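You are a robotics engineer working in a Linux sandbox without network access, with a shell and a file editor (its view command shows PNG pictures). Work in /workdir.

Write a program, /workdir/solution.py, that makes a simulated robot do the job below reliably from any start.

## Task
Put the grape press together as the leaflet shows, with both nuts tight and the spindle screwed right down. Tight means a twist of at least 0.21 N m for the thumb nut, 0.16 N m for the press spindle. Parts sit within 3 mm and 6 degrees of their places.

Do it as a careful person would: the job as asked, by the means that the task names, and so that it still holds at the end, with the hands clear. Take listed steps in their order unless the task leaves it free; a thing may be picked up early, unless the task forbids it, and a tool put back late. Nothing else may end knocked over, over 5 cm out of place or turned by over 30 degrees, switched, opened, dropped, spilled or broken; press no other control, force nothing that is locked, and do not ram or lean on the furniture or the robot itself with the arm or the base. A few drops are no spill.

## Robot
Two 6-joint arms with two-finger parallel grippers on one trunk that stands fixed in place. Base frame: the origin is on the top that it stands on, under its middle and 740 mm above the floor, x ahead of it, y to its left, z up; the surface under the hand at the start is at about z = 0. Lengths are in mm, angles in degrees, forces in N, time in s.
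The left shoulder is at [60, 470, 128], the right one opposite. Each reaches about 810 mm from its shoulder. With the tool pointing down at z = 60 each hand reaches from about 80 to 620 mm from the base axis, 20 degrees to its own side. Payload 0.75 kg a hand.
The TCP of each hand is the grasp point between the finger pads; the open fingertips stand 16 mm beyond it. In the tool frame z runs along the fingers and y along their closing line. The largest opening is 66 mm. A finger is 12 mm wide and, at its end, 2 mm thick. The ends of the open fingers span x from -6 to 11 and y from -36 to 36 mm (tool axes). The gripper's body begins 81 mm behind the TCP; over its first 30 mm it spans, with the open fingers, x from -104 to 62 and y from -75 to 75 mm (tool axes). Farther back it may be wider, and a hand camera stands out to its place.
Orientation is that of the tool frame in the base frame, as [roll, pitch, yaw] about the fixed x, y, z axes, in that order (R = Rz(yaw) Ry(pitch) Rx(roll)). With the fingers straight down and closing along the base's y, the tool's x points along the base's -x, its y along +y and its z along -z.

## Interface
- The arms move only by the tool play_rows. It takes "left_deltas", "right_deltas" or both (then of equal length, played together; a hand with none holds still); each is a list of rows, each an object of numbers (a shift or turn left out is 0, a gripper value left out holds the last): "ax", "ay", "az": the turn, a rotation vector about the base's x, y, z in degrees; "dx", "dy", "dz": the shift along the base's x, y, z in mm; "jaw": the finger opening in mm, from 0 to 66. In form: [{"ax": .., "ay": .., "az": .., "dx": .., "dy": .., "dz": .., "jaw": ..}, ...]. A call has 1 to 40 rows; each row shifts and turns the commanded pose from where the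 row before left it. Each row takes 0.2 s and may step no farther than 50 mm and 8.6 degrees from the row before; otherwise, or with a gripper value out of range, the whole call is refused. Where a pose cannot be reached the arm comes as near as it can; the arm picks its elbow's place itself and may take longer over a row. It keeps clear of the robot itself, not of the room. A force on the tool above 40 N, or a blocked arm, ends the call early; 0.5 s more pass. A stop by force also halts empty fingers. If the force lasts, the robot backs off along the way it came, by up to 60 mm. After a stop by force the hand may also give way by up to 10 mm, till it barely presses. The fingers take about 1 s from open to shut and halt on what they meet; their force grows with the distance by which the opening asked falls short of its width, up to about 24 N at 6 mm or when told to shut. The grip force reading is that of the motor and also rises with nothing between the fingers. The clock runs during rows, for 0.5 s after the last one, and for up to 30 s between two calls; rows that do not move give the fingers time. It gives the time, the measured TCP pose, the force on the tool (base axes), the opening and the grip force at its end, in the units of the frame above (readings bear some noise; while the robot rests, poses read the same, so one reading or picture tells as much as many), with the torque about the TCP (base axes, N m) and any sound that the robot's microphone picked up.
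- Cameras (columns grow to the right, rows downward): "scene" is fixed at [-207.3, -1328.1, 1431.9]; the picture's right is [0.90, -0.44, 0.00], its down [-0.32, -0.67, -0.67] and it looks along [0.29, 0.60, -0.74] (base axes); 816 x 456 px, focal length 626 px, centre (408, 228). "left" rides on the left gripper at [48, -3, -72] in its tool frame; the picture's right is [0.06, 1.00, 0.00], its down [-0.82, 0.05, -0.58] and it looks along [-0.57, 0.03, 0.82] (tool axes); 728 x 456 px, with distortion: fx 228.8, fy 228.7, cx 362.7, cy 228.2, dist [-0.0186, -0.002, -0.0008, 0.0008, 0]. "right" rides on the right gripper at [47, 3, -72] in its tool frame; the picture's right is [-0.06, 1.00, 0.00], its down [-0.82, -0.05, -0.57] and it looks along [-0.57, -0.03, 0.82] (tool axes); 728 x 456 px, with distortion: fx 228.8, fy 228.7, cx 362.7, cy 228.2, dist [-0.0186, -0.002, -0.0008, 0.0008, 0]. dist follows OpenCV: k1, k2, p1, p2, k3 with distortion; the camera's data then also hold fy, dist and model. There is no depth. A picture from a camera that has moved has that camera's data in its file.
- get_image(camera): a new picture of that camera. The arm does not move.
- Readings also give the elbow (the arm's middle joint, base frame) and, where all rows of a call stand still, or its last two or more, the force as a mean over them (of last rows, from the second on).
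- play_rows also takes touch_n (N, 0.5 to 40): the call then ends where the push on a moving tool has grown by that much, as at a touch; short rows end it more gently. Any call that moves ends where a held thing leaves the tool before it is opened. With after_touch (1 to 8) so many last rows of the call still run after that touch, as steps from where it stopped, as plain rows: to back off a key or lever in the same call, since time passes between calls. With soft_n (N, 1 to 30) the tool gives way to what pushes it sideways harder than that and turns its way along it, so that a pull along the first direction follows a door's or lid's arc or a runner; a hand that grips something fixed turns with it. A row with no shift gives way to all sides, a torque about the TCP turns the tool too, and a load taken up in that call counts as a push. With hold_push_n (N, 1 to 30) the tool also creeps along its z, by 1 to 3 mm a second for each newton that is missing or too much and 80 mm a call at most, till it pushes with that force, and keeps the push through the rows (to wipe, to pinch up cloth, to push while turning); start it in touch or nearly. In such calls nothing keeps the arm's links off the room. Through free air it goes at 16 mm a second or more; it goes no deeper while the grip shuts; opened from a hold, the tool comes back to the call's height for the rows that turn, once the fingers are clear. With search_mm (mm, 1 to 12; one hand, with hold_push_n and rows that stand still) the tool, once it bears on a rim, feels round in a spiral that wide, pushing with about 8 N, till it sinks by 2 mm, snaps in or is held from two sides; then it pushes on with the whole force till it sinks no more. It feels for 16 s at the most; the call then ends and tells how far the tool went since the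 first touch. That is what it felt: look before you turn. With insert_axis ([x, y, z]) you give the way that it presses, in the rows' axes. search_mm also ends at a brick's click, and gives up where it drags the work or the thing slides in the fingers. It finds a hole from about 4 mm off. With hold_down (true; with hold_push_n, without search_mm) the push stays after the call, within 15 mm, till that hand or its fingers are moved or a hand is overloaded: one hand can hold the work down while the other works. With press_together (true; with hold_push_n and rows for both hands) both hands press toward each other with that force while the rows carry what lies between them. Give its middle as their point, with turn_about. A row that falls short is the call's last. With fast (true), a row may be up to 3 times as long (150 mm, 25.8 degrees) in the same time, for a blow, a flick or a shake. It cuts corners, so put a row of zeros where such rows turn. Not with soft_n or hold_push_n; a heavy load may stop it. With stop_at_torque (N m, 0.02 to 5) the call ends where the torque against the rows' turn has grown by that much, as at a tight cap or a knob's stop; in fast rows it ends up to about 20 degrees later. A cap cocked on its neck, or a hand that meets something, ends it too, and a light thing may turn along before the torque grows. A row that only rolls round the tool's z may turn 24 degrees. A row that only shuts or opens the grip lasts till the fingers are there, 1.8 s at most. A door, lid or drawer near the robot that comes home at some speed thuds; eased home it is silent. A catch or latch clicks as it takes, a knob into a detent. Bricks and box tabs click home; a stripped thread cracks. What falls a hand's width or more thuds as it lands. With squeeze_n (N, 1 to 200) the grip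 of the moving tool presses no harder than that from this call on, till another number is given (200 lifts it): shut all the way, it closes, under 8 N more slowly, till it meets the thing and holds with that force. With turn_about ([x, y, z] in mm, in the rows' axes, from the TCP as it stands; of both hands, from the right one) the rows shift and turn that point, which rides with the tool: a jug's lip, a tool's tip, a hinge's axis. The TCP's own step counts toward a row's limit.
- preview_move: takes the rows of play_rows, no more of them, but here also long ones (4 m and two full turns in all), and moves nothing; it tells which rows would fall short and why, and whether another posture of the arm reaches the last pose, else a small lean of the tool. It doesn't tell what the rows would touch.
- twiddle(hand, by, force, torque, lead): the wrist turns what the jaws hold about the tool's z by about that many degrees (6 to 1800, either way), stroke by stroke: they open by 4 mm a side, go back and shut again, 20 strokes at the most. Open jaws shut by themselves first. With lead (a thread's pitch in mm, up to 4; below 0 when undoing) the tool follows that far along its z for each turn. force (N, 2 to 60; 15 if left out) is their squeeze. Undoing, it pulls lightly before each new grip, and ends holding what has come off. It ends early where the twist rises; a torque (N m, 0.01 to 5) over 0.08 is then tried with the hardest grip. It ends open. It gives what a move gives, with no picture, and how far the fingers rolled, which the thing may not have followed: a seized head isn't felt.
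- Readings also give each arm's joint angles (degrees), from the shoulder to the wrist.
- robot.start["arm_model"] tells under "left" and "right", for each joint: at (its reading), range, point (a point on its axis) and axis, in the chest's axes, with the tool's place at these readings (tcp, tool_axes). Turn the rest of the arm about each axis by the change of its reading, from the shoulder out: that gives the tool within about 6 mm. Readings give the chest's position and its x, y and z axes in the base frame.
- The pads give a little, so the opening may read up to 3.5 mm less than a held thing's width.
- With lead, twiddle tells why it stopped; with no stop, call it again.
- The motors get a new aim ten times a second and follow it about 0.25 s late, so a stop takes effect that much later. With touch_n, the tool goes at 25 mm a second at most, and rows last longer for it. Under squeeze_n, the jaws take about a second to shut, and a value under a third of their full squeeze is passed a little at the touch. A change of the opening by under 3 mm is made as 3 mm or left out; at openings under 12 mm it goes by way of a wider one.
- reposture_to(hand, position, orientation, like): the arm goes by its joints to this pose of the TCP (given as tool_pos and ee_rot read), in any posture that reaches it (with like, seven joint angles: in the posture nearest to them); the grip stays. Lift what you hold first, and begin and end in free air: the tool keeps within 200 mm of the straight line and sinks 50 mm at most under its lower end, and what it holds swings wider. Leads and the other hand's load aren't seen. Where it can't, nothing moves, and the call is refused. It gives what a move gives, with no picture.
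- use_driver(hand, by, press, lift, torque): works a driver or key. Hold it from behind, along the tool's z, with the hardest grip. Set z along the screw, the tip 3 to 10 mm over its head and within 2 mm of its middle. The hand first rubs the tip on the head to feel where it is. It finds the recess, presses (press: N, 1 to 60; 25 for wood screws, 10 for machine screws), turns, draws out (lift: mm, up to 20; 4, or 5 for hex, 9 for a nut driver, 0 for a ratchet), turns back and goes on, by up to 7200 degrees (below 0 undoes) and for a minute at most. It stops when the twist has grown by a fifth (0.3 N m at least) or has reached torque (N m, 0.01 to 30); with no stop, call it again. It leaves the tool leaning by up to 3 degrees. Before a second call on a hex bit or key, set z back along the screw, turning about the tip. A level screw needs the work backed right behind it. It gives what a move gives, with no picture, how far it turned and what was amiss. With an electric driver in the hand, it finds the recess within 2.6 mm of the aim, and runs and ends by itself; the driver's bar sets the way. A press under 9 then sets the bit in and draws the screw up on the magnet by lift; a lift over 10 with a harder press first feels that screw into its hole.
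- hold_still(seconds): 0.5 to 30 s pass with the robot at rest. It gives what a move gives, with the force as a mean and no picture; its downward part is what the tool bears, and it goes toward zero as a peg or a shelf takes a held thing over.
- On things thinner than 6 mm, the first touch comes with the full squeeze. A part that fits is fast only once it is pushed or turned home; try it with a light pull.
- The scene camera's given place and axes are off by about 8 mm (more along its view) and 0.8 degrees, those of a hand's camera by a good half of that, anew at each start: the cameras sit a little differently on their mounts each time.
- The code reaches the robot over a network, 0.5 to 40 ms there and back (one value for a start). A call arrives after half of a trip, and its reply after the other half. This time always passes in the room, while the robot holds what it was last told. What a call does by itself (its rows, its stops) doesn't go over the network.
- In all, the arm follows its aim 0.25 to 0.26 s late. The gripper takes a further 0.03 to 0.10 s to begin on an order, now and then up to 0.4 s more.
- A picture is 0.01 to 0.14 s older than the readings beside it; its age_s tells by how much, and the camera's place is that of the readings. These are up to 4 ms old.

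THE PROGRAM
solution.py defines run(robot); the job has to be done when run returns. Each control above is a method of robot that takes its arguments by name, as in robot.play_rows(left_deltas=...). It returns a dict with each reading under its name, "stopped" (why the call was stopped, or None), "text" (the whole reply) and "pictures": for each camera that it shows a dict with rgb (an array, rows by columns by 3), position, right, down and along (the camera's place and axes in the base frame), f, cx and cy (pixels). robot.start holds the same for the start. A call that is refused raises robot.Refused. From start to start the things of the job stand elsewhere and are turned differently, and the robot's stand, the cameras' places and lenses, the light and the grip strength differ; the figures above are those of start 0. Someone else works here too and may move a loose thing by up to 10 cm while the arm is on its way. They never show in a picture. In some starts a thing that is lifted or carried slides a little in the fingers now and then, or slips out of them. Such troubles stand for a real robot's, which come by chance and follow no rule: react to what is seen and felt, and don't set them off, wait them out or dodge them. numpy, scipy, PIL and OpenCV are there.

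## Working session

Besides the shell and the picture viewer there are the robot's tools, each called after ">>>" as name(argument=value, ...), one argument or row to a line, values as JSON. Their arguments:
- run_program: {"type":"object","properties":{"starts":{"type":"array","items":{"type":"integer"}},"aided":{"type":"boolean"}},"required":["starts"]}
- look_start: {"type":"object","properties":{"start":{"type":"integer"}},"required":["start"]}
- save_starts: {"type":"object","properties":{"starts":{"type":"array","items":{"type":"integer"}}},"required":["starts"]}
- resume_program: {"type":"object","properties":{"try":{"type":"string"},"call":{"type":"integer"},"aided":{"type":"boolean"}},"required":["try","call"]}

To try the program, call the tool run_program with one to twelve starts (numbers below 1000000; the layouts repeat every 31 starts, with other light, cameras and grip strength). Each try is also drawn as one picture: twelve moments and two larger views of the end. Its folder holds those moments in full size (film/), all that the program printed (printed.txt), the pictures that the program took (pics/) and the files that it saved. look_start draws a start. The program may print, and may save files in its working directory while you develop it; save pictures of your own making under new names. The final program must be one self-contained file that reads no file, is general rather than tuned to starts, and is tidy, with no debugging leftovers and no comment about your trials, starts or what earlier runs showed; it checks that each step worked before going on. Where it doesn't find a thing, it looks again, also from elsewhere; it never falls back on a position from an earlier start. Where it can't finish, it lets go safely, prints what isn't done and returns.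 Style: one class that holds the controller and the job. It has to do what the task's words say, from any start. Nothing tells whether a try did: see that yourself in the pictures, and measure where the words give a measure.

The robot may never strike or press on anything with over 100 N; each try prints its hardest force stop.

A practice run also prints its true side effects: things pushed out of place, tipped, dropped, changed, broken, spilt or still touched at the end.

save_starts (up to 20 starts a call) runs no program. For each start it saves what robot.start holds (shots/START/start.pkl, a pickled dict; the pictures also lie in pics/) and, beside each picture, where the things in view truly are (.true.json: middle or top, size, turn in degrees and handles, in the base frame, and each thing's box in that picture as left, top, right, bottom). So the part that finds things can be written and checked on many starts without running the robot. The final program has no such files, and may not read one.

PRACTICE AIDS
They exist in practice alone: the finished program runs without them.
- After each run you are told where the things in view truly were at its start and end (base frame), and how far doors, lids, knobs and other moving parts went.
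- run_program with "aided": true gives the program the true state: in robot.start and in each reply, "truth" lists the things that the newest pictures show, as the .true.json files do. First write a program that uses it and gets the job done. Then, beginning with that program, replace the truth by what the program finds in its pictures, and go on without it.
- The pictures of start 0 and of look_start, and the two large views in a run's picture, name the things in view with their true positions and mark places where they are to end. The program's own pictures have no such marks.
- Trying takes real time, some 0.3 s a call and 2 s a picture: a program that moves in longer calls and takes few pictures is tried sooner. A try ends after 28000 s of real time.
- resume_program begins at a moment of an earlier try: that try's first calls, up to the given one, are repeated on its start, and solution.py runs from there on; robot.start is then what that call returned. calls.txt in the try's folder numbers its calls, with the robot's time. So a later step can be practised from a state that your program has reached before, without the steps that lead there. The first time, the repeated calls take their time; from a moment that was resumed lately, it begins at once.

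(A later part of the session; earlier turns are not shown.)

```bash
cd /workdir/src; wc -l *.py; cat build.sh; cat a_geo.py b_shape.py c_parts.py
```

```text
   179 a_geo.py
   115 b_shape.py
   100 c_parts.py
   297 d_see.py
   135 e_hand.py
   221 f_move.py
   195 g_look.py
   352 h_handle.py
   124 i_screw.py
   268 j_job.py
     5 s0.py
     7 s1.py
     6 s2.py
    22 s3.py
   106 x_dev.py
    14 x_prev.py
    65 x_survey.py
  2211 total
#!/bin/bash
# build.sh script.py [run_dir call]  -> development solution.py
cd /workdir/src
cat [a-j]_*.py x_dev.py > ../solution.py
if [ -n "$2" ]; then python -c "
import zlib,base64;print('RESUME=$3;STATE=',repr(base64.b64encode(zlib.compress(open('/workdir/runs/$2/state$3.pkl','rb').read())).decode()))" >> ../solution.py; else echo "RESUME=0;STATE=None" >> ../solution.py; fi
cat $1 >> ../solution.py; python -m py_compile ../solution.py
"""Puts the grape press together with two arms, guided by the hand cameras.

Lengths are in mm and angles in degrees. A pose is a 4x4 matrix, in the base frame unless said otherwise.
"""
from contextlib import suppress
from functools import cache
from itertools import chain, product
from types import SimpleNamespace as Record

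import cv2
import numpy as np
from scipy.optimize import least_squares, linear_sum_assignment
from scipy.spatial.transform import Rotation


# ---------------------------------------------------------------- poses

def frame(place=(0, 0, 0), turn=(0, 0, 0)):
    pose = np.eye(4)
    pose[:3, :3] = cv2.Rodrigues(np.radians(np.array(turn, float)))[0]
    pose[:3, 3] = place
    return pose


def shift(x=0.0, y=0.0, z=0.0):
    return frame((x, y, z))


def about(axis, angle):
    """The turn about the x, y or z axis (0, 1, 2); an array of angles gives an array of poses."""
    pose = np.zeros(np.shape(angle) + (4, 4)) + np.eye(4)
    i, j = (axis + 1) % 3, (axis + 2) % 3
    pose[..., i, i] = pose[..., j, j] = np.cos(np.radians(angle))
    pose[..., j, i] = np.sin(np.radians(angle))
    pose[..., i, j] = -pose[..., j, i]
    return pose


def pointing(yaw, lean=0.0):
    """A tool that points down, its camera facing yaw and its fingers swung toward there by lean."""
    return about(2, yaw) @ about(1, 180 - lean)


def inverse(pose):
    return np.linalg.inv(pose)


def carry(pose, points):
    return np.asarray(points, float) @ np.swapaxes(pose[..., :3, :3], -1, -2) + (
        pose[..., None, :3, 3] if np.ndim(points) > 1 else pose[..., :3, 3])


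def twist(pose):
    """A pose as its shift and its rotation vector."""
    return np.concatenate([pose[..., :3, 3], Rotation.from_matrix(pose[..., :3, :3]).as_rotvec(degrees=True)], -1)


def between(a, b, share):
    turn = frame(turn=share * twist(inverse(a) @ b)[3:])
    return shift(*(share * (b[:3, 3] - a[:3, 3]))) @ a @ turn


def level(pose):
    """The pose set down flat on the table."""
    return shift(*pose[:2, 3]) @ about(2, heading(pose[:, 0]))


def heading(vector):
    return np.degrees(np.arctan2(vector[1], vector[0]))


def tilt(pose):
    return np.degrees(np.arccos(np.clip(pose[2, 2], -1, 1)))


def wrapped(angle, period=360):
    return (angle + period / 2) % period - period / 2


def length(vectors):
    return np.linalg.norm(vectors, axis=-1)


def apart(a, b):
    """The level distance between two poses."""
    return length(a[:2, 3] - b[:2, 3])


# ---------------------------------------------------------------- the arm
# Joints: waist, shoulder, elbow, forearm roll, wrist pitch, wrist roll.

SHOULDER = {"left": shift(60, 470, 128), "right": shift(60, -470, 128)}
UPPER_ARM, FOREARM, HAND = shift(60, 0, 300), shift(300), shift(200) @ about(1, 90)
JOINT_LOW = {"left": np.array([-75, -95, 24, -120, 15, -168]), "right": np.array([-64, -95, 24, -120, 15, -168])}
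JOINT_HIGH = {"left": np.array([64, 66, 165, 120, 121, 168]), "right": np.array([75, 66, 165, 120, 121, 168])}
JOINT_MIDDLE = np.array([0, 10, 70, 0, 90, 0])
# Friction and weight keep a joint off its aim. These are first guesses at the aim's lead while a joint turns back and on,
# and what each mm of reach adds to it, and a heavy part in the hand to that.
LEAD = np.array([[-0.13, -1.0, -0.7, -0.15, -0.3, -0.2], [0.13, -0.2, -0.1, 0.15, 0.15, 0.2]])
LEAD_PER_MM, LOAD_PER_MM = np.array([[[-0.0024], [0]], [[-0.0014], [-0.0007]]]) * (0, 1, 0, 0, 0, 0)
SMALLEST_TURN = np.array([0.04, 0.1, 0.06, 0.25, 0.3, 0.25])
# A calibration holds six joint offsets, six joint gains, the shoulder's shift and the camera's twist.
CALIBRATION_SPREAD = np.r_[1.5, 1.5, 1.5, 4, 2, 4, [0.006] * 6, 1.5, 1.5, 1.5, 4, 4, 4, 0.5, 0.5, 0.5]


def links(side, joints):
    """The poses of the elbow, the wrist and the tool."""
    q = np.moveaxis(np.asarray(joints, float), -1, 0)
    elbow = SHOULDER[side] @ about(2, q[0]) @ about(1, q[1]) @ UPPER_ARM @ about(1, q[2] - 90)
    wrist = elbow @ about(0, q[3]) @ FOREARM @ about(1, q[4])
    return elbow, wrist, wrist @ about(0, q[5]) @ HAND


def solve(side, tool):
    """The joint angles of a tool pose; beyond reach they are those of the stretched arm."""
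    wrist = inverse(SHOULDER[side]) @ tool @ inverse(HAND)
    x, y, z = wrist[:3, 3]
    out, upper, fore = np.hypot(x, y), length(UPPER_ARM[:3, 3]), FOREARM[0, 3]
    span = np.hypot(out, z)
    rise = np.arctan2(z, out) + np.arccos(np.clip((upper ** 2 + span ** 2 - fore ** 2) / (2 * upper * span), -1, 1))
    shoulder = heading(UPPER_ARM[[0, 2], 3]) - np.degrees(rise)
    pitch = -heading((out - upper * np.cos(rise), z - upper * np.sin(rise)))
    m = (about(2, heading((x, y))) @ about(1, pitch)).T @ wrist
    return np.array([heading((x, y)), shoulder, pitch - shoulder + 90, heading((-m[2, 0], m[1, 0])),
                     np.degrees(np.arccos(np.clip(m[0, 0], -1, 1))), heading((m[0, 2], m[0, 1]))])


def joint_room(side, joints):
    return np.minimum(joints - JOINT_LOW[side], JOINT_HIGH[side] - joints).min(-1)


def joint_errors(joints, calibration):
    return calibration[:6] + calibration[6:12] * (joints - JOINT_MIDDLE)


def true_links(side, joints, calibration):
    return [shift(*calibration[12:15]) @ pose for pose in links(side, joints + joint_errors(joints, calibration))]


def rows_between(pose, goal):
    """Rows that lead from one commanded pose to another, rounded as the robot does it, and the pose they end in."""
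    def step():
        return np.r_[goal[:3, 3] - pose[:3, 3], twist(goal @ inverse(pose))[3:]]

    rows = []
    for parts in range(int(max(length(step().reshape(2, 3)) / (49, 8.5))) + 1, 0, -1):
        row = np.r_[(step()[:3] / parts).round(1), (step()[3:] / parts).round(2)]
        pose = frame(pose[:3, 3] + row[:3], row[3:]) @ shift(*-pose[:3, 3]) @ pose
        rows.append(dict(zip(("dx", "dy", "dz", "ax", "ay", "az"), row.tolist())))
    return rows, pose


def calibrated(mounts, sightings):
    """The calibration of each arm and the pan's pose that best explain the sightings of the pan and the fingers.

    A sighting is a side, its joints (None for the fingers), the pose in the camera frame and its weights."""
    def unpack(values):
        return {"left": values[:21], "right": values[21:42]}, shift(*values[42:44]) @ about(2, values[44])

    def misses(values):
        calibrations, pan = unpack(values)
        cameras = {side: mounts[side] @ frame(own[15:18], own[18:]) for side, own in calibrations.items()}
        errors = [values[:42] / np.tile(CALIBRATION_SPREAD, 2)]
        for (side, of_pan), (joints, seen, weights) in groups.items():
            pose = cameras[side] @ seen
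            if of_pan:
                pose = inverse(pan) @ true_links(side, joints, calibrations[side])[2] @ pose
            error = (weights @ twist(inverse(pose))[..., None])[..., 0]
            errors.append((error / (1 + np.square(error).sum(1, keepdims=True) / 30) ** 0.35).ravel())
        return np.concatenate(errors)

    groups, start = {}, np.zeros(45)
    for side, joints, seen, weights in sightings:
        groups.setdefault((side, joints is not None), []).append((joints, seen, weights))
        if joints is not None:
            pan = links(side, joints)[2] @ mounts[side] @ seen
            start[42:] = *pan[:2, 3], heading(pan[:, 0])
    groups = {key: [np.array(column) for column in zip(*rows)] for key, rows in groups.items()}
    return unpack(least_squares(misses, start, x_scale=np.r_[np.tile(CALIBRATION_SPREAD, 2), 5, 5, 1], ftol=1e-5).x)


# ---------------------------------------------------------------- solids
# A solid is (pose, half sizes, bore): a box where bore is None, else a drum or tube about its z.

def box(x, y, z, pose=np.eye(4)):
    """A box between the given pairs of coordinates."""
    span = np.array([x, y, z], float)
    return pose @ frame(span.mean(1)), np.ptp(span, axis=1) / 2, None


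def drum(radius, z, pose=np.eye(4), bore=0.0):
    return box((-radius, radius), (-radius, radius), z, pose)[:2] + (bore,)


def placed(pose, solids):
    return [(pose @ own, half, bore) for own, half, bore in solids]


def gaps(points, solids, horizon=80.0):
    """Each point's distance from the nearest solid, up to the horizon; below zero inside one."""
    nearest = np.full(len(points), horizon)
    low, high = points.min(0) - horizon, points.max(0) + horizon
    for pose, half, bore in solids:
        extent = np.abs(pose[:3, :3]) @ half
        if (pose[:3, 3] + extent < low).any() or (pose[:3, 3] - extent > high).any():
            continue
        local = np.abs(pose[:3, :3].T @ (points - pose[:3, 3]).T)
        out = local - half[:, None]
        if bore is not None:
            radius = np.hypot(local[0], local[1])
            out = np.stack([np.maximum(radius - half[0], bore - radius) if bore else radius - half[0], out[2]])
        nearest = np.minimum(nearest, np.sqrt((np.maximum(out, 0) ** 2).sum(0)) + np.minimum(out.max(0), 0))
    return nearest


def hidden(eye, points, solids):
    """Which points a solid hides from the eye."""
    distance = length(eye - points)
    rays = (eye - points) / distance[:, None]
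    along, blocked = np.full(len(points), 1.0), np.zeros(len(points), bool)
    for _ in range(18):
        gap = gaps(points + np.minimum(along, distance)[:, None] * rays, solids)
        blocked |= gap < -0.05
        along += np.maximum(gap, 1 + 0.12 * along)
    return blocked


# ---------------------------------------------------------------- edges
# Edges are rows of a point and the unit tangent there.

def line(a, b, step=2.5):
    a, b = np.array(a, float), np.array(b, float)
    size = length(b - a)
    along = np.linspace(min(1.5 / size, 0.25), 1 - min(1.5 / size, 0.25), int(np.clip(size / step, 3, 30)))
    return np.c_[a + along[:, None] * (b - a), np.tile((b - a) / size, (len(along), 1))]


def circle(radius, z, x=0.0, y=0.0):
    angle = np.linspace(0, 2 * np.pi, int(np.clip(2.5 * radius, 12, 90)), endpoint=False)
    cos, sin = np.cos(angle), np.sin(angle)
    return np.c_[x + radius * cos, y + radius * sin, 0 * cos + z, -sin, cos, 0 * cos]


def rectangle(x, y, z):
    corners = [(x, y, z), (-x, y, z), (-x, -y, z), (x, -y, z)]
    return np.vstack([line(corners[k - 1], corners[k]) for k in range(4)])


def uprights(x, y, z):
    return np.vstack([line((i * x, j * y, z[0]), (i * x, j * y, z[1])) for i, j in product((-1, 1), (-1, 1))])


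def moved(pose, edges):
    return np.c_[carry(pose, edges[:, :3]), edges[:, 3:] @ pose[:3, :3].T]


def flanks(solid, eye):
    """The two straight outlines of a drum as the eye sees it."""
    pose, (radius, _, half), _ = solid
    x, y, _ = carry(inverse(pose), eye)
    spread = np.degrees(np.arccos(min(radius / np.hypot(x, y), 1)))
    side = line((radius, 0, -half), (radius, 0, half))
    return np.vstack([moved(pose @ about(2, heading((x, y)) + turn), side) for turn in (-spread, spread)])


def outline(centre, radius, eye):
    """A ball as the eye sees it."""
    x, y, z = eye - centre
    return moved(shift(*centre) @ about(2, heading((x, y))) @ about(1, heading((z, np.hypot(x, y)))), circle(radius, 0))


# ---------------------------------------------------------------- shapes

def shape(solids, edges, drums=(), balls=(), period=0, patch=None):
    """A thing's solids and what shows of it: sharp edges, the flanks of drums and the outlines of balls.

    It looks the same after a turn by period about its z (0: by any). The patch is a tint, a height and the
    flat figure by which it is found on the table."""
    return Record(solids=list(solids), edges=np.vstack(edges), drums=list(drums), balls=list(balls), period=period,
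                  patch=patch, rest=np.eye(4), thread=None)


def joined(members):
    """Several shapes, each given with its pose, as one."""
    return shape([solid for own, pose in members for solid in placed(pose, own.solids)],
                 [moved(pose, own.edges) for own, pose in members],
                 [solid for own, pose in members for solid in placed(pose, own.drums)],
                 [(carry(pose, centre), radius) for own, pose in members for centre, radius in own.balls])


def visible_edges(own, eye):
    edges = np.vstack([own.edges] + [flanks(solid, eye) for solid in own.drums]
                      + [outline(centre, radius, eye) for centre, radius in own.balls])
    return edges[~hidden(eye, edges[:, :3], own.solids)]


# ---------------------------------------------------------------- the parts
# Each part's origin is the middle of its underside, as it stands in the press.

FLOOR, RING_TOP, POST_TOP, STUD_TOP, POCKET_RADIUS, POST_RADIUS = 24.0, 38.0, 156.0, 188.0, 70.45, 115.0
PLATE_SEAT, HOOP_SEAT, BEAM_SEAT, NUT_SEAT, SPINDLE_SEAT = 40.5, 100.0, 150.0, 170.0, 127.0
FLAT = (-20, 20)


def pan_shape():
    tangent = np.tan(np.radians(15))
    pocket = np.vstack([line((57.8, -57.8 * tangent, RING_TOP), (57.8, 57.8 * tangent, RING_TOP), 6),
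                        line((82.15, -82.15 * tangent, RING_TOP), (82.15, 82.15 * tangent, RING_TOP), 8),
                        moved(shift(POCKET_RADIUS), rectangle(6.4, 14.3, RING_TOP))[::2]])
    rim = np.vstack([circle(95.3, RING_TOP), circle(100.4, RING_TOP)])
    edges = [moved(about(2, 30 * k), pocket) for k in range(12)]
    edges.append(rim[(np.abs(rim[:, 1]) > 18) & ((np.abs(rim[:, 0]) > 20) | (rim[:, 1] > 0))])
    solids = [drum(83.6, (0, RING_TOP), bore=58.3), drum(100.5, (0, RING_TOP), bore=95.3), drum(100, (0, FLOOR)),
              box((-17.4, 17.4), (-121, -100), (10, RING_TOP))]
    posts = []
    for side in (-1, 1):
        post = shift(side * POST_RADIUS)
        edges += [line((side * 17.4, -101, RING_TOP), (side * 17.4, -121, RING_TOP)),
                  moved(post, rectangle(16, 15.7, RING_TOP - 1.8))]
        solids.append(box((-16, 16), (-15.6, 15.6), (0, RING_TOP - 1.9), post))
        posts += [drum(7.5, (RING_TOP, POST_TOP), post), drum(4, (POST_TOP, STUD_TOP), post)]
    patch = [drum(101, FLAT), box((-131, 131), (-15, 15), FLAT), box((-17, 17), (-121, 0), FLAT)]
    return shape(solids + posts, edges, posts, period=360, patch=("red", RING_TOP, patch))


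def turned_shape(steps, tint, bore=None):
    """A stack of drums, each given by its radius and the height of its top."""
    tops = [0] + [top for _, top in steps]
    drums = [drum(radius, (tops[k], top)) for k, (radius, top) in enumerate(steps)]
    edges = [circle(radius, z) for k, (radius, top) in enumerate(steps) for z in (tops[k], top)]
    edges += [circle(bore, tops[-1])] if bore else []
    return shape(drums, edges, drums, patch=(tint, max(steps)[1], [drum(max(steps)[0], FLAT)]))


def brick_shape(x, y, height, period, tint, more=()):
    return shape([box((-x, x), (-y, y), (0, height))],
                 [rectangle(x, y, height), rectangle(x, y, 0), uprights(x, y, (0, height)), *more],
                 period=period, patch=(tint, height, [box((-x, x), (-y, y), FLAT)]))


def beam_shape():
    beam = brick_shape(131.8, 15.8, 20, 180, "red", [circle(14, 28), circle(6.2, 28)]
                       + [circle(4.5, 20, side * POST_RADIUS) for side in (-1, 1)]
                       + [line((-70, y, z), (70, y, z)) for y, z in product((-15.8, 15.8), (0, 20))])
    beam.drums = [drum(14, (20, 28))]
    beam.solids += beam.drums
    return beam


def spindle_shape():
    bar = shift(z=BAR_HEIGHT) @ about(0, 90)
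    drums = [drum(4.7, (1, 21)), drum(5.7, (23, 51)), drum(13.2, (51, 79.5)), drum(4.35, (-41, 41), bar)]
    knobs = [drum(5, (side * 43, side * 53), bar) for side in (-1, 1)]
    return shape(drums + knobs, 2 * [circle(13.2, 51), circle(13.2, 79.5), circle(3.4, 0)], drums,
                 2 * [((0, side * 48, BAR_HEIGHT), 8) for side in (-1, 1)], 180)


def at_rest(own, rest, period, patch):
    """A shape as it lies on the table; rest is its pose there."""
    lying = joined([(own, rest)])
    lying.period, lying.patch, lying.rest = period, patch, rest
    return lying


BAR_HEIGHT = 70.0
PAN, BEAM, SPINDLE = pan_shape(), beam_shape(), spindle_shape()
DRAIN = turned_shape([(56.5, 12), (8.4, 33.3)], "warm")
PLATE = turned_shape([(62.5, 12), (16.9, 82), (12, 85)], "warm")
NUT = turned_shape([(8, 4), (15, 14)], "warm", 4.1)
HOOP = shape([drum(84, (0, 18), bore=80), drum(84, (14, 18), bore=65.2)], [circle(84, 18), circle(65.2, 18), circle(84, 0)],
             period=30, patch=("dark", 18, [drum(84, FLAT, bore=65)]))
STAVE = shape([box((-14, 14), (-6, 6), (2.3, 87.7)), box((-12.55, 12.55), (-4.55, 4.55), (0, 90))],
              [rectangle(12.55, 4.55, 90), rectangle(14, 6, 87.7), rectangle(14, 6, 2.3), uprights(14, 6, (2.3, 87.7))],
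              period=180)
RACK = brick_shape(72, 45, 25.5, 180, "warm")
SLOTS = [shift(x, y, 6) for x, y in product((-46, 0, 46), (-27, 27))]
POCKETS = [about(2, 30 * k) @ shift(POCKET_RADIUS, 0, FLOOR) @ about(2, 90) for k in range(12)]
FULL_RACK = at_rest(joined([(RACK, np.eye(4))] + [(STAVE, slot) for slot in SLOTS]), np.eye(4), 180, RACK.patch)
FITTED_HOOP = at_rest(HOOP, shift(z=HOOP_SEAT), 0, ("dark", HOOP_SEAT + 18, HOOP.patch[2]))
BLOCK = brick_shape(29.7, 29.7, 59.5, 90, "warm", [circle(7.2, 59.5)])
SPINDLE_REST = shift(z=13.2) @ about(1, 90) @ shift(z=-BAR_HEIGHT)
LYING_SPINDLE = at_rest(SPINDLE, SPINDLE_REST, 360, ("dark", 13, [drum(7.5, FLAT, shift(0, y)) for y in (-48, 48)]))
LYING_STAVES = [at_rest(STAVE, shift(z=z) @ about(2, yaw) @ about(axis, 90) @ shift(z=-45), 180,
                        ("warm", 2 * z, [box((-45, 45), (-y, y), FLAT)])) for axis, yaw, y, z in ((0, 90, 14, 6), (1, 0, 6, 14))]
SHEET = shift(z=1) @ about(1, -60) @ shift(150.5)
LEAFLET = shape([box((-150, 150), (-211, 211), (-20, 0), SHEET)], [moved(SHEET, rectangle(150.5, 211.5, 0))], period=50,
                patch=("pale", 12, [box((7, 40), (-211, 211), FLAT)]))


def finger_shape(gap):
    """The outlines of the fingertips, in the tool frame."""
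    outlines = (((-0.4, 0, 16), (9.1, 0, 16)), ((9.1, 2.3, 16), (14.6, 12, -9.1)), ((-0.4, 0, 16), (-17.2, 4.8, -28.5)))
    return shape([], [line(*(np.add(ends, (0, gap / 2 - 0.1, 0)) * (1, side, 1)), 1.5)
                      for ends in outlines for side in (-1, 1)])
```

```bash
cd /workdir/src; cat d_see.py e_hand.py
```

```text
# ---------------------------------------------------------------- pictures

def finger_shadow(gap):
    """Sets of points in the tool frame whose hulls cover the fingers and their carriages in the hand camera's picture."""
    blade = [(9.5, -1, 18), (-8, -1, 18), (9.5, 4, 18), (16, 14, -9), (23, 25, -33), (-30, 2, -45), (-30, 5, -80), (0, 7, -66)]
    carriage = [(27, 12, -42), (27, 200, -42), (-20, 200, -80), (-30, 5, -80)]
    return [np.add(points, (0, gap / 2, 0)) * (1, side, 1) for points in (blade, carriage) for side in (-1, 1)]


def make_view(picture, camera, tool, gap):
    view = Record(pose=camera, eye=camera[:3, 3], image=cv2.GaussianBlur(picture["rgb"].astype(np.float32), (0, 0), 0.6),
                  focal=np.array([picture["f"], picture.get("fy", picture["f"])]),
                  centre=np.array([picture["cx"], picture["cy"]]), lens=picture.get("dist", np.zeros(5)))
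    cover = np.zeros(view.image.shape[:2], np.uint8)
    for finger in finger_shadow(gap):
        local = carry(inverse(camera) @ tool, finger)
        pixels = local[:, :2] / np.maximum(local[:, 2:], 2) * view.focal + view.centre
        cv2.fillConvexPoly(cover, cv2.convexHull(pixels.astype(np.int32)), 1)
    cover[[0, -1]] = cover[:, [0, -1]] = 1
    view.free = cv2.dilate(cover, np.ones((5, 5), np.uint8)) == 0
    return view


def project(view, points):
    local = (points - view.eye) @ view.pose[:3, :3]
    x, y = np.clip(np.moveaxis(local[..., :2] / np.maximum(local[..., 2:], 1e-3), -1, 0), -2.4, 2.4)
    k1, k2, p1, p2 = view.lens[:4]
    square = x * x + y * y
    radial = 1 + k1 * square + k2 * square ** 2
    return view.centre + view.focal * np.stack([x * radial + 2 * p1 * x * y + p2 * (square + 2 * x * x),
                                                y * radial + 2 * p2 * x * y + p1 * (square + 2 * y * y)], -1)


def sample(image, pixels, smooth=cv2.INTER_LINEAR):
    return cv2.remap(image, pixels.astype(np.float32), None, smooth, borderMode=cv2.BORDER_REPLICATE)


def cell(view, pixels):
    """The row and column of each pixel, or of the nearest one in the picture."""
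    return tuple(np.moveaxis(np.clip(pixels[..., ::-1].round(), 0, np.array(view.free.shape) - 1).astype(int), -1, 0))


def in_sight(view, pixels):
    return view.free[cell(view, pixels)]


def seek_edges(view, edges, radius):
    """Looks across each edge for a step in colour; gives its pixel, the direction of search and the step's sign (0: none)."""
    pixels = project(view, edges[:, :3])
    along = project(view, edges[:, :3] + 0.2 * edges[:, 3:]) - pixels
    along /= length(along)[:, None] + 1e-9
    across = along[:, ::-1] * (-1, 1)
    steps = np.arange(-radius - 1, radius + 1.1, 0.5)
    track = pixels[:, None] + steps[:, None] * across[:, None]
    colour = sum(sample(view.image, track + k * along[:, None], cv2.INTER_CUBIC) for k in (-1, 0, 1)) / 3
    change = colour[:, 2:] - colour[:, :-2]
    slope = length(change)
    before, middle, after = slope[:, :-2], slope[:, 1:-1], slope[:, 2:]
    strength = middle / np.sqrt(colour[:, 2:-2].mean(2).clip(0) / 100 + 0.2)
    appeal = np.sqrt(strength) * ((middle >= before) & (middle > after)) * np.exp(-(steps[2:-2] / radius) ** 2)
    best = np.arange(len(edges)), appeal.argmax(1)
    curve = np.minimum(before - 2 * middle + after, -1e-6)[best]
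    found = pixels + (steps[2:-2][best[1]] + np.clip(0.25 * (before - after)[best] / curve, -0.5, 0.5))[:, None] * across
    real = (appeal[best] > 0) & (strength[best] > 4) & in_sight(view, found)
    return found, across, real * np.sign(change[:, 1:-1][best].sum(1))


def fit(view, own, guess, spread, others=(), start=None, radii=(7, 5, 3.5, 2.5, 2)):
    """Lays a shape's edges on the picture. spread is the doubt in the guess, as a twist in the shape's frame."""
    pose, stiffness = guess if start is None else start, np.diag(1 / np.square(spread))
    nudges = np.array([frame(step[:3], step[3:]) for step in np.eye(7, 6, -1) * 0.01])
    for radius in radii:
        if radius in (radii[0], radii[-2]):
            whole = visible_edges(own, carry(inverse(pose), view.eye))
            edges = whole[in_sight(view, project(view, carry(pose, whole[:, :3])))]
            if len(edges) and len(others):
                edges = edges[~hidden(view.eye, carry(pose, edges[:, :3]), others)]
            if len(edges) < 10:
                return NO_FIT
        found, across, sign = seek_edges(view, moved(pose, edges), radius)
        scale = max(0.45, radius / 5)
        for _ in range(3):
            misses = ((project(view, carry(pose @ nudges, edges[:, :3])) - found) * across).sum(-1)
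            miss, slopes = misses[0], (misses[1:] - misses[0]) / 0.01
            weights = np.abs(sign) / (scale ** 2 + miss ** 2) * min(0.2, 20 / len(edges))
            weighted = slopes * weights
            weighted -= np.outer(weighted @ sign, weights * sign) / (weights.sum() + 11)   # blur may swell what is bright
            information = weighted @ slopes.T
            step = -np.linalg.solve(information + stiffness, weighted @ miss + stiffness @ twist(inverse(guess) @ pose))
            pose = pose @ frame(step[:3], step[3:])
    return Record(pose=pose, match=np.mean(np.abs(sign) * np.exp(-(miss / 0.8) ** 2)), share=len(edges) / len(whole),
                  information=information, frame=pose, doubt=np.linalg.inv(information + stiffness))


NO_FIT = Record(pose=None, match=0.0, share=0.0)
LOOSE = (40, 40, 30, 6, 6, 10)
PLAN_STEP = 3.0
PLAN = np.stack(np.meshgrid(np.arange(-110, 780, PLAN_STEP), np.arange(-780, 790, PLAN_STEP), indexing="ij"), -1)


def covered(view, solids):
    """The pixels in which the solids show."""
    cover = np.zeros(view.free.shape, np.uint8)
    for pose, half, bore in solids:
        rim = circle(1, 1)[:, :3] if bore is not None else np.array(list(product((-1, 1), (-1, 1), (1,))))
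        corners = np.vstack([rim, -rim]) * (half + 2)
        points = carry(pose, (corners + np.linspace(0, 1, 5)[:, None, None, None] * (corners[:, None] - corners)).reshape(-1, 3))
        points = points[(points - view.eye) @ view.pose[:3, 2] > 0.35 * length(points - view.eye)]
        if len(points):
            cv2.fillConvexPoly(cover, cv2.convexHull(project(view, points).astype(np.int32)), 1)
    return cover > 0


def grain(image):
    """The slope of a picture as complex numbers of doubled angle, so that an edge reads alike from both sides."""
    slope = np.atleast_3d(cv2.Sobel(image, -1, 1, 0) + 1j * cv2.Sobel(image, -1, 0, 1)) / 8
    return (slope ** 2).sum(2)


def plan_view(view, height, others):
    """The picture laid on a level plane: each spot's tints and grain, and whether it is seen."""
    pixels = project(view, np.dstack([PLAN, np.full(PLAN.shape[:2], height)]))
    seen = in_sight(view, pixels) & (length(PLAN - view.eye[:2]) < 1.7 * (view.eye[2] - height))
    if seen.sum() < 200:
        return None
    rows, columns = (np.flatnonzero(seen.any(axis)) for axis in (1, 0))
    window = slice(rows[0], rows[-1] + 1), slice(columns[0], columns[-1] + 1)
    pixels, seen = pixels[window], seen[window]
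    colour = sample(view.image, pixels) + 4
    tints = colour[seen] / colour[seen].mean(1, keepdims=True)
    colour /= np.median(tints[np.ptp(tints, axis=1) <= np.median(np.ptp(tints, axis=1))], axis=0)
    red, green, blue = np.moveaxis(colour, -1, 0)
    reddish = np.clip((1 - green / red - 0.42) / 0.12, 0, 1)
    coloured = np.clip((1 - blue / red - 0.11) / 0.1, 0, 1)
    ground = cv2.morphologyEx(cv2.blur(red * seen, (3, 3)), cv2.MORPH_CLOSE, np.ones((17, 17), np.uint8)) + 1
    slope = grain(np.log(colour))
    return dict(spots=PLAN[window], seen=seen * (1 - sample(covered(view, others).astype(np.float32), pixels)),
                red=reddish, warm=coloured * (1 - reddish), coloured=coloured, grain=slope / (np.abs(slope) + 0.003),
                dark=np.clip((1 - red / ground - 0.12) / 0.4, 0, 1) * (1 - coloured),
                pale=np.clip((red / np.median(red[seen]) - 1.15) / 0.2, 0, 1) * (1 - coloured))


def likely_places(view, own, count, others=()):
    """Poses on the table at which the shape's patch of colour and its outline best match the picture."""
    tint, height, patch = own.patch
    plan = plan_view(view, height, others)
    if plan is None:
        return []

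    def mean(layer, weights, total=None):
        weights = (weights / (total or weights.sum())).astype(np.float32)
        return cv2.filter2D((layer * plan["seen"]).astype(np.float32), -1, weights, borderType=cv2.BORDER_CONSTANT)

    reach = int(max(length(pose[:2, 3]) + length(half[:2]) for pose, half, _ in patch) / PLAN_STEP) + 8
    grid = np.mgrid[-reach:reach + 1, -reach:reach + 1, 0:1].reshape(3, -1).T * PLAN_STEP
    yaws = np.arange(-own.period / 2, own.period / 2, 180 / reach) if own.period else [0.0]
    scores = []
    for yaw in yaws:
        figure, body = (gaps(carry(shift(z=z) @ about(2, -yaw), grid), solids).reshape(2 * reach + 1, -1)
                        for z, solids in ((0, patch), (height - 2, own.solids)))
        inner, outer, rim = figure < -1, (figure > 3) & (figure < 13), grain(np.clip(0.5 - body / PLAN_STEP, 0, 1))
        seen = mean(1, inner)
        score = mean(plan[tint], inner) - 0.5 * mean(plan[tint if tint in ("dark", "pale") else "coloured"], outer)
        score += sum(mean(part(plan["grain"]), part(rim), np.abs(rim).sum()) for part in (np.real, np.imag))
        scores.append(score / np.maximum(seen, 0.8) * (seen > 0.4) * (mean(plan[tint], inner) > 0.3))
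    scores, places = np.array(scores), []
    while len(places) < count and scores.max() > 0.7:
        turn, row, column = np.unravel_index(scores.argmax(), scores.shape)
        spot = plan["spots"][row, column]
        place = shift(*spot) @ about(2, yaws[turn])
        places += [place] * fits_in(own, place, others)
        alike = np.abs(wrapped(np.subtract(yaws, yaws[turn]), own.period or 360)) < 40
        scores[alike[:, None, None] & (length(plan["spots"] - spot) < 20)] = 0
    return places


def left_edge(views):
    """The y of the table's left edge, the longest line along x out there; 0 if none shows."""
    lines, seen = np.zeros((2, PLAN.shape[1]))
    for plan in filter(None, (plan_view(view, 0, ROBOT) for view in views)):
        first = np.searchsorted(PLAN[0, :, 1], plan["spots"][0, 0, 1])
        columns, plain = slice(first, first + plan["seen"].shape[1]), 1 - cv2.dilate(plan["red"], np.ones((7, 7)))
        lines[columns] += (plan["grain"].real * plan["seen"] * plain).sum(0)
        seen[columns] += plan["seen"].sum(0)
    shares = lines / (seen + 30) * (PLAN[0, :, 1] > 500)
    return PLAN[0, shares.argmax(), 1] * (shares.max() > 0.2)


def edge_distances(view, known):
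    """For each of eight directions, each pixel's distance from an edge that the known shape does not explain."""
    image, explained = cv2.GaussianBlur(view.image, (0, 0), 0.8), np.zeros(view.free.shape, np.uint8)
    for pixel in project(view, visible_edges(known, view.eye)[:, :3]):
        cv2.circle(explained, pixel.round().astype(int).tolist(), 2, 1, -1)
    edges, angle = (cv2.Canny(image.astype(np.uint8), 16, 32) > 0) & view.free & (explained == 0), np.angle(grain(image))
    return np.array([cv2.distanceTransform(1 - np.uint8(edges & (np.cos(angle - way * np.pi / 4) > 0.8)), cv2.DIST_L2, 3)
                     for way in range(8)])


def fallen(own, last, solids, random, count=40000):
    """Poses in which a shape may have come down from its last one: straight below, or any way up on what is around."""
    body = random.choice(skin(own.solids)[:, :3], 60)
    grid = np.mgrid[-270:270:3, -270:270:3, 0:1].reshape(3, -1).T + last[:3, 3] * (1, 1, 0)
    skyline = np.zeros(len(grid))
    for pose, half, bore in solids:
        under = gaps(grid + (0, 0, pose[2, 3]), [(pose, half, bore)]) < -2
        skyline = np.maximum(skyline, under * (pose[2, 3] + np.abs(pose[2, :3]) @ half))
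    poses = np.tile(np.eye(4), (count, 1, 1))
    poses[:, :3, :3] = Rotation.from_quat(random.normal(size=(count, 4))).as_matrix()
    poses[:, :2, 3] = last[:2, 3] + random.normal(size=(count, 2)) * 55 - carry(poses, body).mean(1)[:, :2]
    points = carry(poses, body)
    cells = np.clip((points[..., :2] - grid[0, :2]) / 3 + 0.5, 0, 179).astype(int) @ (180, 1)
    poses[:, 2, 3] = (skyline[cells] - points[..., 2]).max(1)
    return np.vstack([poses, [shift(z=-drop) @ last for drop in range(0, 150, 2)]])


def climb(views, own, poses, random):
    """Shifts the best of many poses till the shape's edges meet those of the views; gives a few that differ."""
    centre = shift(*own.edges[:, :3].mean(0))
    edges = random.choice(np.vstack([visible_edges(own, 200 * np.array(eye)) for eye in product((-1, 1), repeat=3)]), 50)

    def scores(trials, blur):
        total = 0
        for view in views:
            pixels = project(view, carry(trials, edges[:, :3]))
            x, y = np.moveaxis(project(view, carry(trials, edges[:, :3] + edges[:, 3:])) - pixels, -1, 0)
            way = np.round(np.arctan2(x, -y) * 8 / np.pi).astype(int) % 8
            total += np.exp(-view.distances[(way, *cell(view, pixels))] / blur).mean(-1)
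        return total

    for count, blur in ((500, 9), (300, 7), (200, 5), (140, 4), (100, 3), (80, 2.5), (60, 2), (60, 1.5)):
        poses = poses[np.argsort(-scores(poses, blur))[:count]]
        steps = [frame(step[:3], 1.4 * step[3:]) for step in random.normal(size=(24, 6)) * blur * np.linspace(0, 0.8, 24)[:, None]]
        trials = poses[:, None] @ centre @ steps @ inverse(centre)
        poses = trials[np.arange(count), scores(trials, blur).argmax(1)]
    chosen = []
    for pose in poses[np.argsort(-scores(poses, blur))]:
        if all(length((pose @ centre - other @ centre)[:3, 3]) > 8 for other in chosen):
            chosen.append(pose)
    return chosen[:6]


def best_fit(view, own, guess, spread, tries, others=(), pivot=np.eye(4), enough=0.72):
    """Fits from the guess and from poses scattered round it; gives the best match.

    spread is a twist in the frame pivot, which is given in the shape's frame."""
    own, guess = joined([(own, inverse(pivot))]), guess @ pivot
    random, best = np.random.default_rng(0), NO_FIT
    for attempt in range(tries):
        offset = random.normal(size=6) * np.minimum(spread, (5, 5, 5, 3, 3, 3)) * min(attempt / 3, 1)
        result = fit(view, own, guess, spread, others, start=guess @ frame(offset[:3], offset[3:]))
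        best = max(best, result, key=merit)
        if best.match > enough:
            break
    if best is not NO_FIT:
        best.pose = best.pose @ inverse(pivot)
    return best


def merit(result):
    return result.match * min(result.share / 0.5, 1)


def doubt_at(pose, result):
    """The covariance of a fit, as that of a twist in the frame of this pose."""
    relative = inverse(pose) @ result.frame
    levers = np.array([twist(relative @ frame(step[:3], step[3:]) @ inverse(relative)) for step in 0.01 * np.eye(6)]) / 0.01
    return levers.T @ result.doubt @ levers + np.diag(np.square([0.1] * 3 + [0.05] * 3))


def fused(part, base, part_again, base_again, eye):
    """The poses of a part and its base from one view, bettered by how the two stand to each other in a second view.

    The second view is from the eye, and farther off: it tells little about the part's turn and distance."""
    news = twist(inverse(part.pose) @ base.pose @ inverse(base_again.pose) @ part_again.pose)
    doubts = [doubt_at(part.pose, part), doubt_at(part.pose, base)]
    ray = np.r_[carry(inverse(part_again.pose), eye), 0, 0, 0] / 40
    vague = np.outer(ray, ray) + np.diag(np.square([0.4] * 3 + [4] * 3))
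    weighed = np.linalg.solve(sum(doubts) + doubt_at(part_again.pose, part_again) + doubt_at(part_again.pose, base_again) + vague, news)
    own, other = (part.pose @ frame(step[:3], step[3:]) for step in (doubts[0] @ weighed, -doubts[1] @ weighed))
    return own, other @ inverse(part.pose) @ base.pose


def right_way_round(views, pan):
    """The pan's ring looks alike after each twelfth of a turn; this gives the turn that also suits its posts and spout."""
    results = [[fit(view, PAN, pan @ about(2, turn), (3, 3, 3, 1, 1, 1), radii=(4, 2.5, 2)) for turn in range(0, 360, 30)]
               for view in views]
    return 30 * np.sum([[(result.match - 0.45) * result.share for result in row] for row in results], axis=0).argmax()


def sighting(view, result):
    """A fit as the thing's pose in the camera frame, with the matrix that weighs a miss of it."""
    seen = inverse(view.pose) @ result.pose
    wobble = np.array([twist(inverse(seen) @ frame(w[:3], w[3:]) @ seen) for w in np.diag([0.5] * 3 + [0.1] * 3)])
    doubt = np.linalg.inv(result.information + 1e-4 * np.eye(6)) + wobble.T @ wobble
    return seen, np.linalg.cholesky(np.linalg.inv(doubt)).T


# ---------------------------------------------------------------- the hand and its grasps
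# Balls are rows of a centre and a radius.

PAD, TIPS = np.array([3.5, 0, 10]), np.array([2.5, 0, 16])   # the middle of the pads and of their ends, in the tool frame
WIDE = 66.0
FINGER_SECTIONS = np.array([(-70, -22, 22, 9, 28), (-45, -30, 28, 6, 25), (-20, -15, 17, 3, 16), (0, -7, 12.5, 1, 8),
                            (16, -2, 9.5, 0, 2.2)])   # at each z: from x, to x, from y, to y
BODY = np.array([(x, y, -92, 13) for x in (-17, 17) for y in range(-68, 69, 17)]
                + [(x, y, -104, 21) for x in (-50, -72, -94) for y in (-12, 12)]
                + [(52, 0, -86, 17), (62, 0, -108, 24), (-45, 0, -135, 32), (0, 0, -135, 45), (0, 0, -190, 42)], float)
FOREARM_BALLS = np.array([(x, 0, 0, 36) for x in range(0, 300, 40)], float)
ROBOT = [drum(52, (0, 900))] + [drum(radius, (0, top), shift(60, side * 470))
                                for side in (-1, 1) for radius, top in ((118, 45), (92, 120), (82, 165))]


@cache
def hand_balls(gap):
    """The hand, with a margin that grows toward the wrist."""
    balls = []
    for z in (16, 10, 3, -5, -14, -24, -35, -46, -58, -70):
        x0, x1, y0, y1 = (np.interp(z, FINGER_SECTIONS[:, 0], column) for column in FINGER_SECTIONS.T[1:])
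        balls += [(x, side * (gap / 2 + y), z, 0)
                  for x, y, side in product(np.linspace(x0, x1, 2 + int((x1 - x0) / 14)), (y0, y1), (-1, 1))]
    balls = np.vstack([balls, BODY])
    balls[:, 3] += np.clip(-0.05 * balls[:, 2], 0, 5)
    return balls


def hand_solids(gap):
    return [box((-115, 75), (-82, 82), (-190, -75))] + [
        box((x0, x1), (-gap / 2 - y, gap / 2 + y), z) for x0, x1, y, z in ((-30, 28, 28, (-75, -20)), (-15, 17, 16, (-20, 0)),
                                                                          (-7, 13, 8, (0, 16)))]


def skin(solids):
    """Balls of no radius along the solids' outer lines."""
    balls = []
    for pose, (x, y, z), bore in solids:
        edges = [circle(x, height)[::2] for height in np.linspace(-z, z, 2 + int(z / 7))] if bore is not None else [
            rectangle(x, y, -z)[::2], rectangle(x, y, z)[::2], uprights(x, y, (-z, z))[::4]]
        balls.append(carry(pose, np.vstack(edges)[:, :3]))
    return np.pad(np.vstack(balls), ((0, 0), (0, 1)))


def room(poses, balls, solids, table=True):
    """For each pose, how far the balls that ride on it are from the solids and from the table."""
    points = carry(poses, balls[:, :3])
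    nearest = gaps(points.reshape(-1, 3), solids).reshape(points.shape[:-1])
    return ((np.minimum(nearest, points[..., 2]) if table else nearest) - balls[:, 3]).min(-1)


def fits_in(own, pose, others):
    """Whether a shape can be at this pose among the other solids, given how roughly they are known."""
    return bool(room(pose, skin(own.solids), [*others, *ROBOT], table=False) > -9)


def grasp(point, width, yaw=0, lean=0, roll=0, cost=0.0):
    """The pads' middle at a point of a part, with the hand leaning about the closing line and rolled across it."""
    return Record(pose=shift(*point) @ pointing(yaw, lean) @ about(0, roll) @ shift(*-PAD), width=width, lean=lean,
                  cost=cost + abs(lean) / 20 + (lean < 0) * 0.3)


def leaning(x, y, tips, width, leans, yaw=0, cost=0.0):
    """Grasps whose fingertips reach down to the height tips."""
    return [grasp((x, y, tips + 6 * (np.cos(np.radians(lean)) + np.sin(np.radians(abs(lean))))), width, yaw, lean, cost=cost)
            for lean in leans]


LEANS = (0, 10, 20, 30, 42, -12, -24, -36, -46)
MAKESHIFT = 7   # the cost of a grasp that holds a part too loosely to fit it, and only serves to move it out of a corner
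STAVE.grasps = (leaning(0, 0, 71, 12, LEANS[:8]) + leaning(0, 0, 78, 12, (0, 10), cost=1.5)
                + leaning(0, 0, 73, 28, LEANS[:8], 90, cost=1.0) + leaning(0, 0, 68, 12, (48, 60, -48, -60), cost=1.0)
                + leaning(0, -4, 68, 28, (48, 60), 90, cost=1.0) + leaning(0, 4, 68, 28, (-48, -60), 90, cost=1.0))
DRAIN.grasps = leaning(0, 0, 16, 17, LEANS)
PLATE.grasps = leaning(0, 0, 60, 34, LEANS)
HOOP.grasps = leaning(0, 74.6, 9.5, 19, LEANS) + leaning(0, -74.6, 9.5, 19, LEANS)
BEAM.grasps = leaning(0, 0, 4, 32, (*LEANS, 25, 36))
BEAM.grasps += [hold for yaw in (30, 60, 120, 150) for hold in leaning(0, 0, 21.5, 28, LEANS[:4], yaw, MAKESHIFT)]
NUT.grasps = leaning(0, 0, 4, 30, LEANS) + leaning(0, 0, 4, 30, (3, 6), cost=3)
# The spindle is taken by its bar. The grasps on its shank serve to move it out of a corner.
SPINDLE.grasps = [grasp((0, -26, BAR_HEIGHT), 9, yaw, lean, side * roll, cost=(yaw < 0) * 0.7)
                  for yaw, lean, roll, side in product((90, -90), (0, 20, -20), (52, 66, 90, 115, 128), (-1, 1))
                  if lean <= 0 or roll <= 90]
SPINDLE.grasps += [grasp((0, 0, 38), 11.5, 0, side * lean, roll)
                   for (lean, roll), side in product([*product((90, 112), (0, -20, 20, -38, 38)), (130, -25), (130, 25), (142, 0)], (-1, 1))]
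# Threads: the heights at which a part begins to screw and is down; the fingertips' height on it, with its slack; the width at
# which it is turned; how far the fingers open and lift between strokes; and the twist in N m at which it is tight.
NUT.thread = Record(start=177.5, seat=NUT_SEAT, pitch=1.25, turns=6, grip=6.8, slack=1.8, width=30, opening=40, lift=0, tight=0.21)
SPINDLE.thread = Record(start=139.5, seat=SPINDLE_SEAT, pitch=2.0, turns=7, grip=65, slack=4, width=26, opening=45, lift=24, tight=0.16)


def camera_on(target, distance, turn):
    """The tool pose with this turn from which the camera sees the target well above the fingers."""
    return shift(*(target - carry(turn, np.array([48, 0, -72]) + distance * np.array([-0.12, 0, 1])))) @ turn


def symmetries(own):
    """The turns that leave a shape as it was."""
    turns = [about(2, turn) for turn in range(0, 360, own.period or 15)]
    return turns + [turn @ shift(z=90) @ about(0, 180) for turn in turns if own is STAVE]


def target(base, seat, depth):
    """A place for a part: its seat on a base (None: the table) and how deep it enters there."""
    return Record(base=base, seat=seat, depth=depth)


def seat_of(place):
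    return place.seat if place.base is None else place.base.pose @ place.seat


# Views of the pan for the calibration: swing, lean and roll of the hand, and the camera's distance.
PAN_VIEWS = ((0, 15, 0, 330), (-40, 25, 60, 330), (0, 15, 120, 310), (0, 35, 0, 360), (40, 25, -60, 330), (0, 15, -120, 310),
             (0, 0, -20, 290), (60, 25, 0, 340), (-60, 25, 20, 340), (0, 10, 75, 300), (0, 10, -75, 300), (0, 25, 0, 420))


Setback = RuntimeError   # a step went wrong; it may be tried again
MOST_TRIES = 12   # in a row that bring no progress


def rest_of(own):
    """The pose in which a shape is put down on the table."""
    return SPINDLE_REST if own is SPINDLE else np.eye(4)


def looks_of(own):
    """The ways in which a loose shape may lie on the table."""
    return LYING_STAVES if own is STAVE else [LYING_SPINDLE] if own is SPINDLE else [own]


STOCK = (("right", "rack", RACK), ("left", "rack", RACK), ("left", "hoop", HOOP), ("left", "beam", BEAM),
         ("left", "thumb nut", NUT), ("left", "thumb nut", NUT), ("right", "pressing plate", PLATE),
         ("right", "block", BLOCK), ("right", "spindle", SPINDLE), ("right", "drain board", DRAIN))
```

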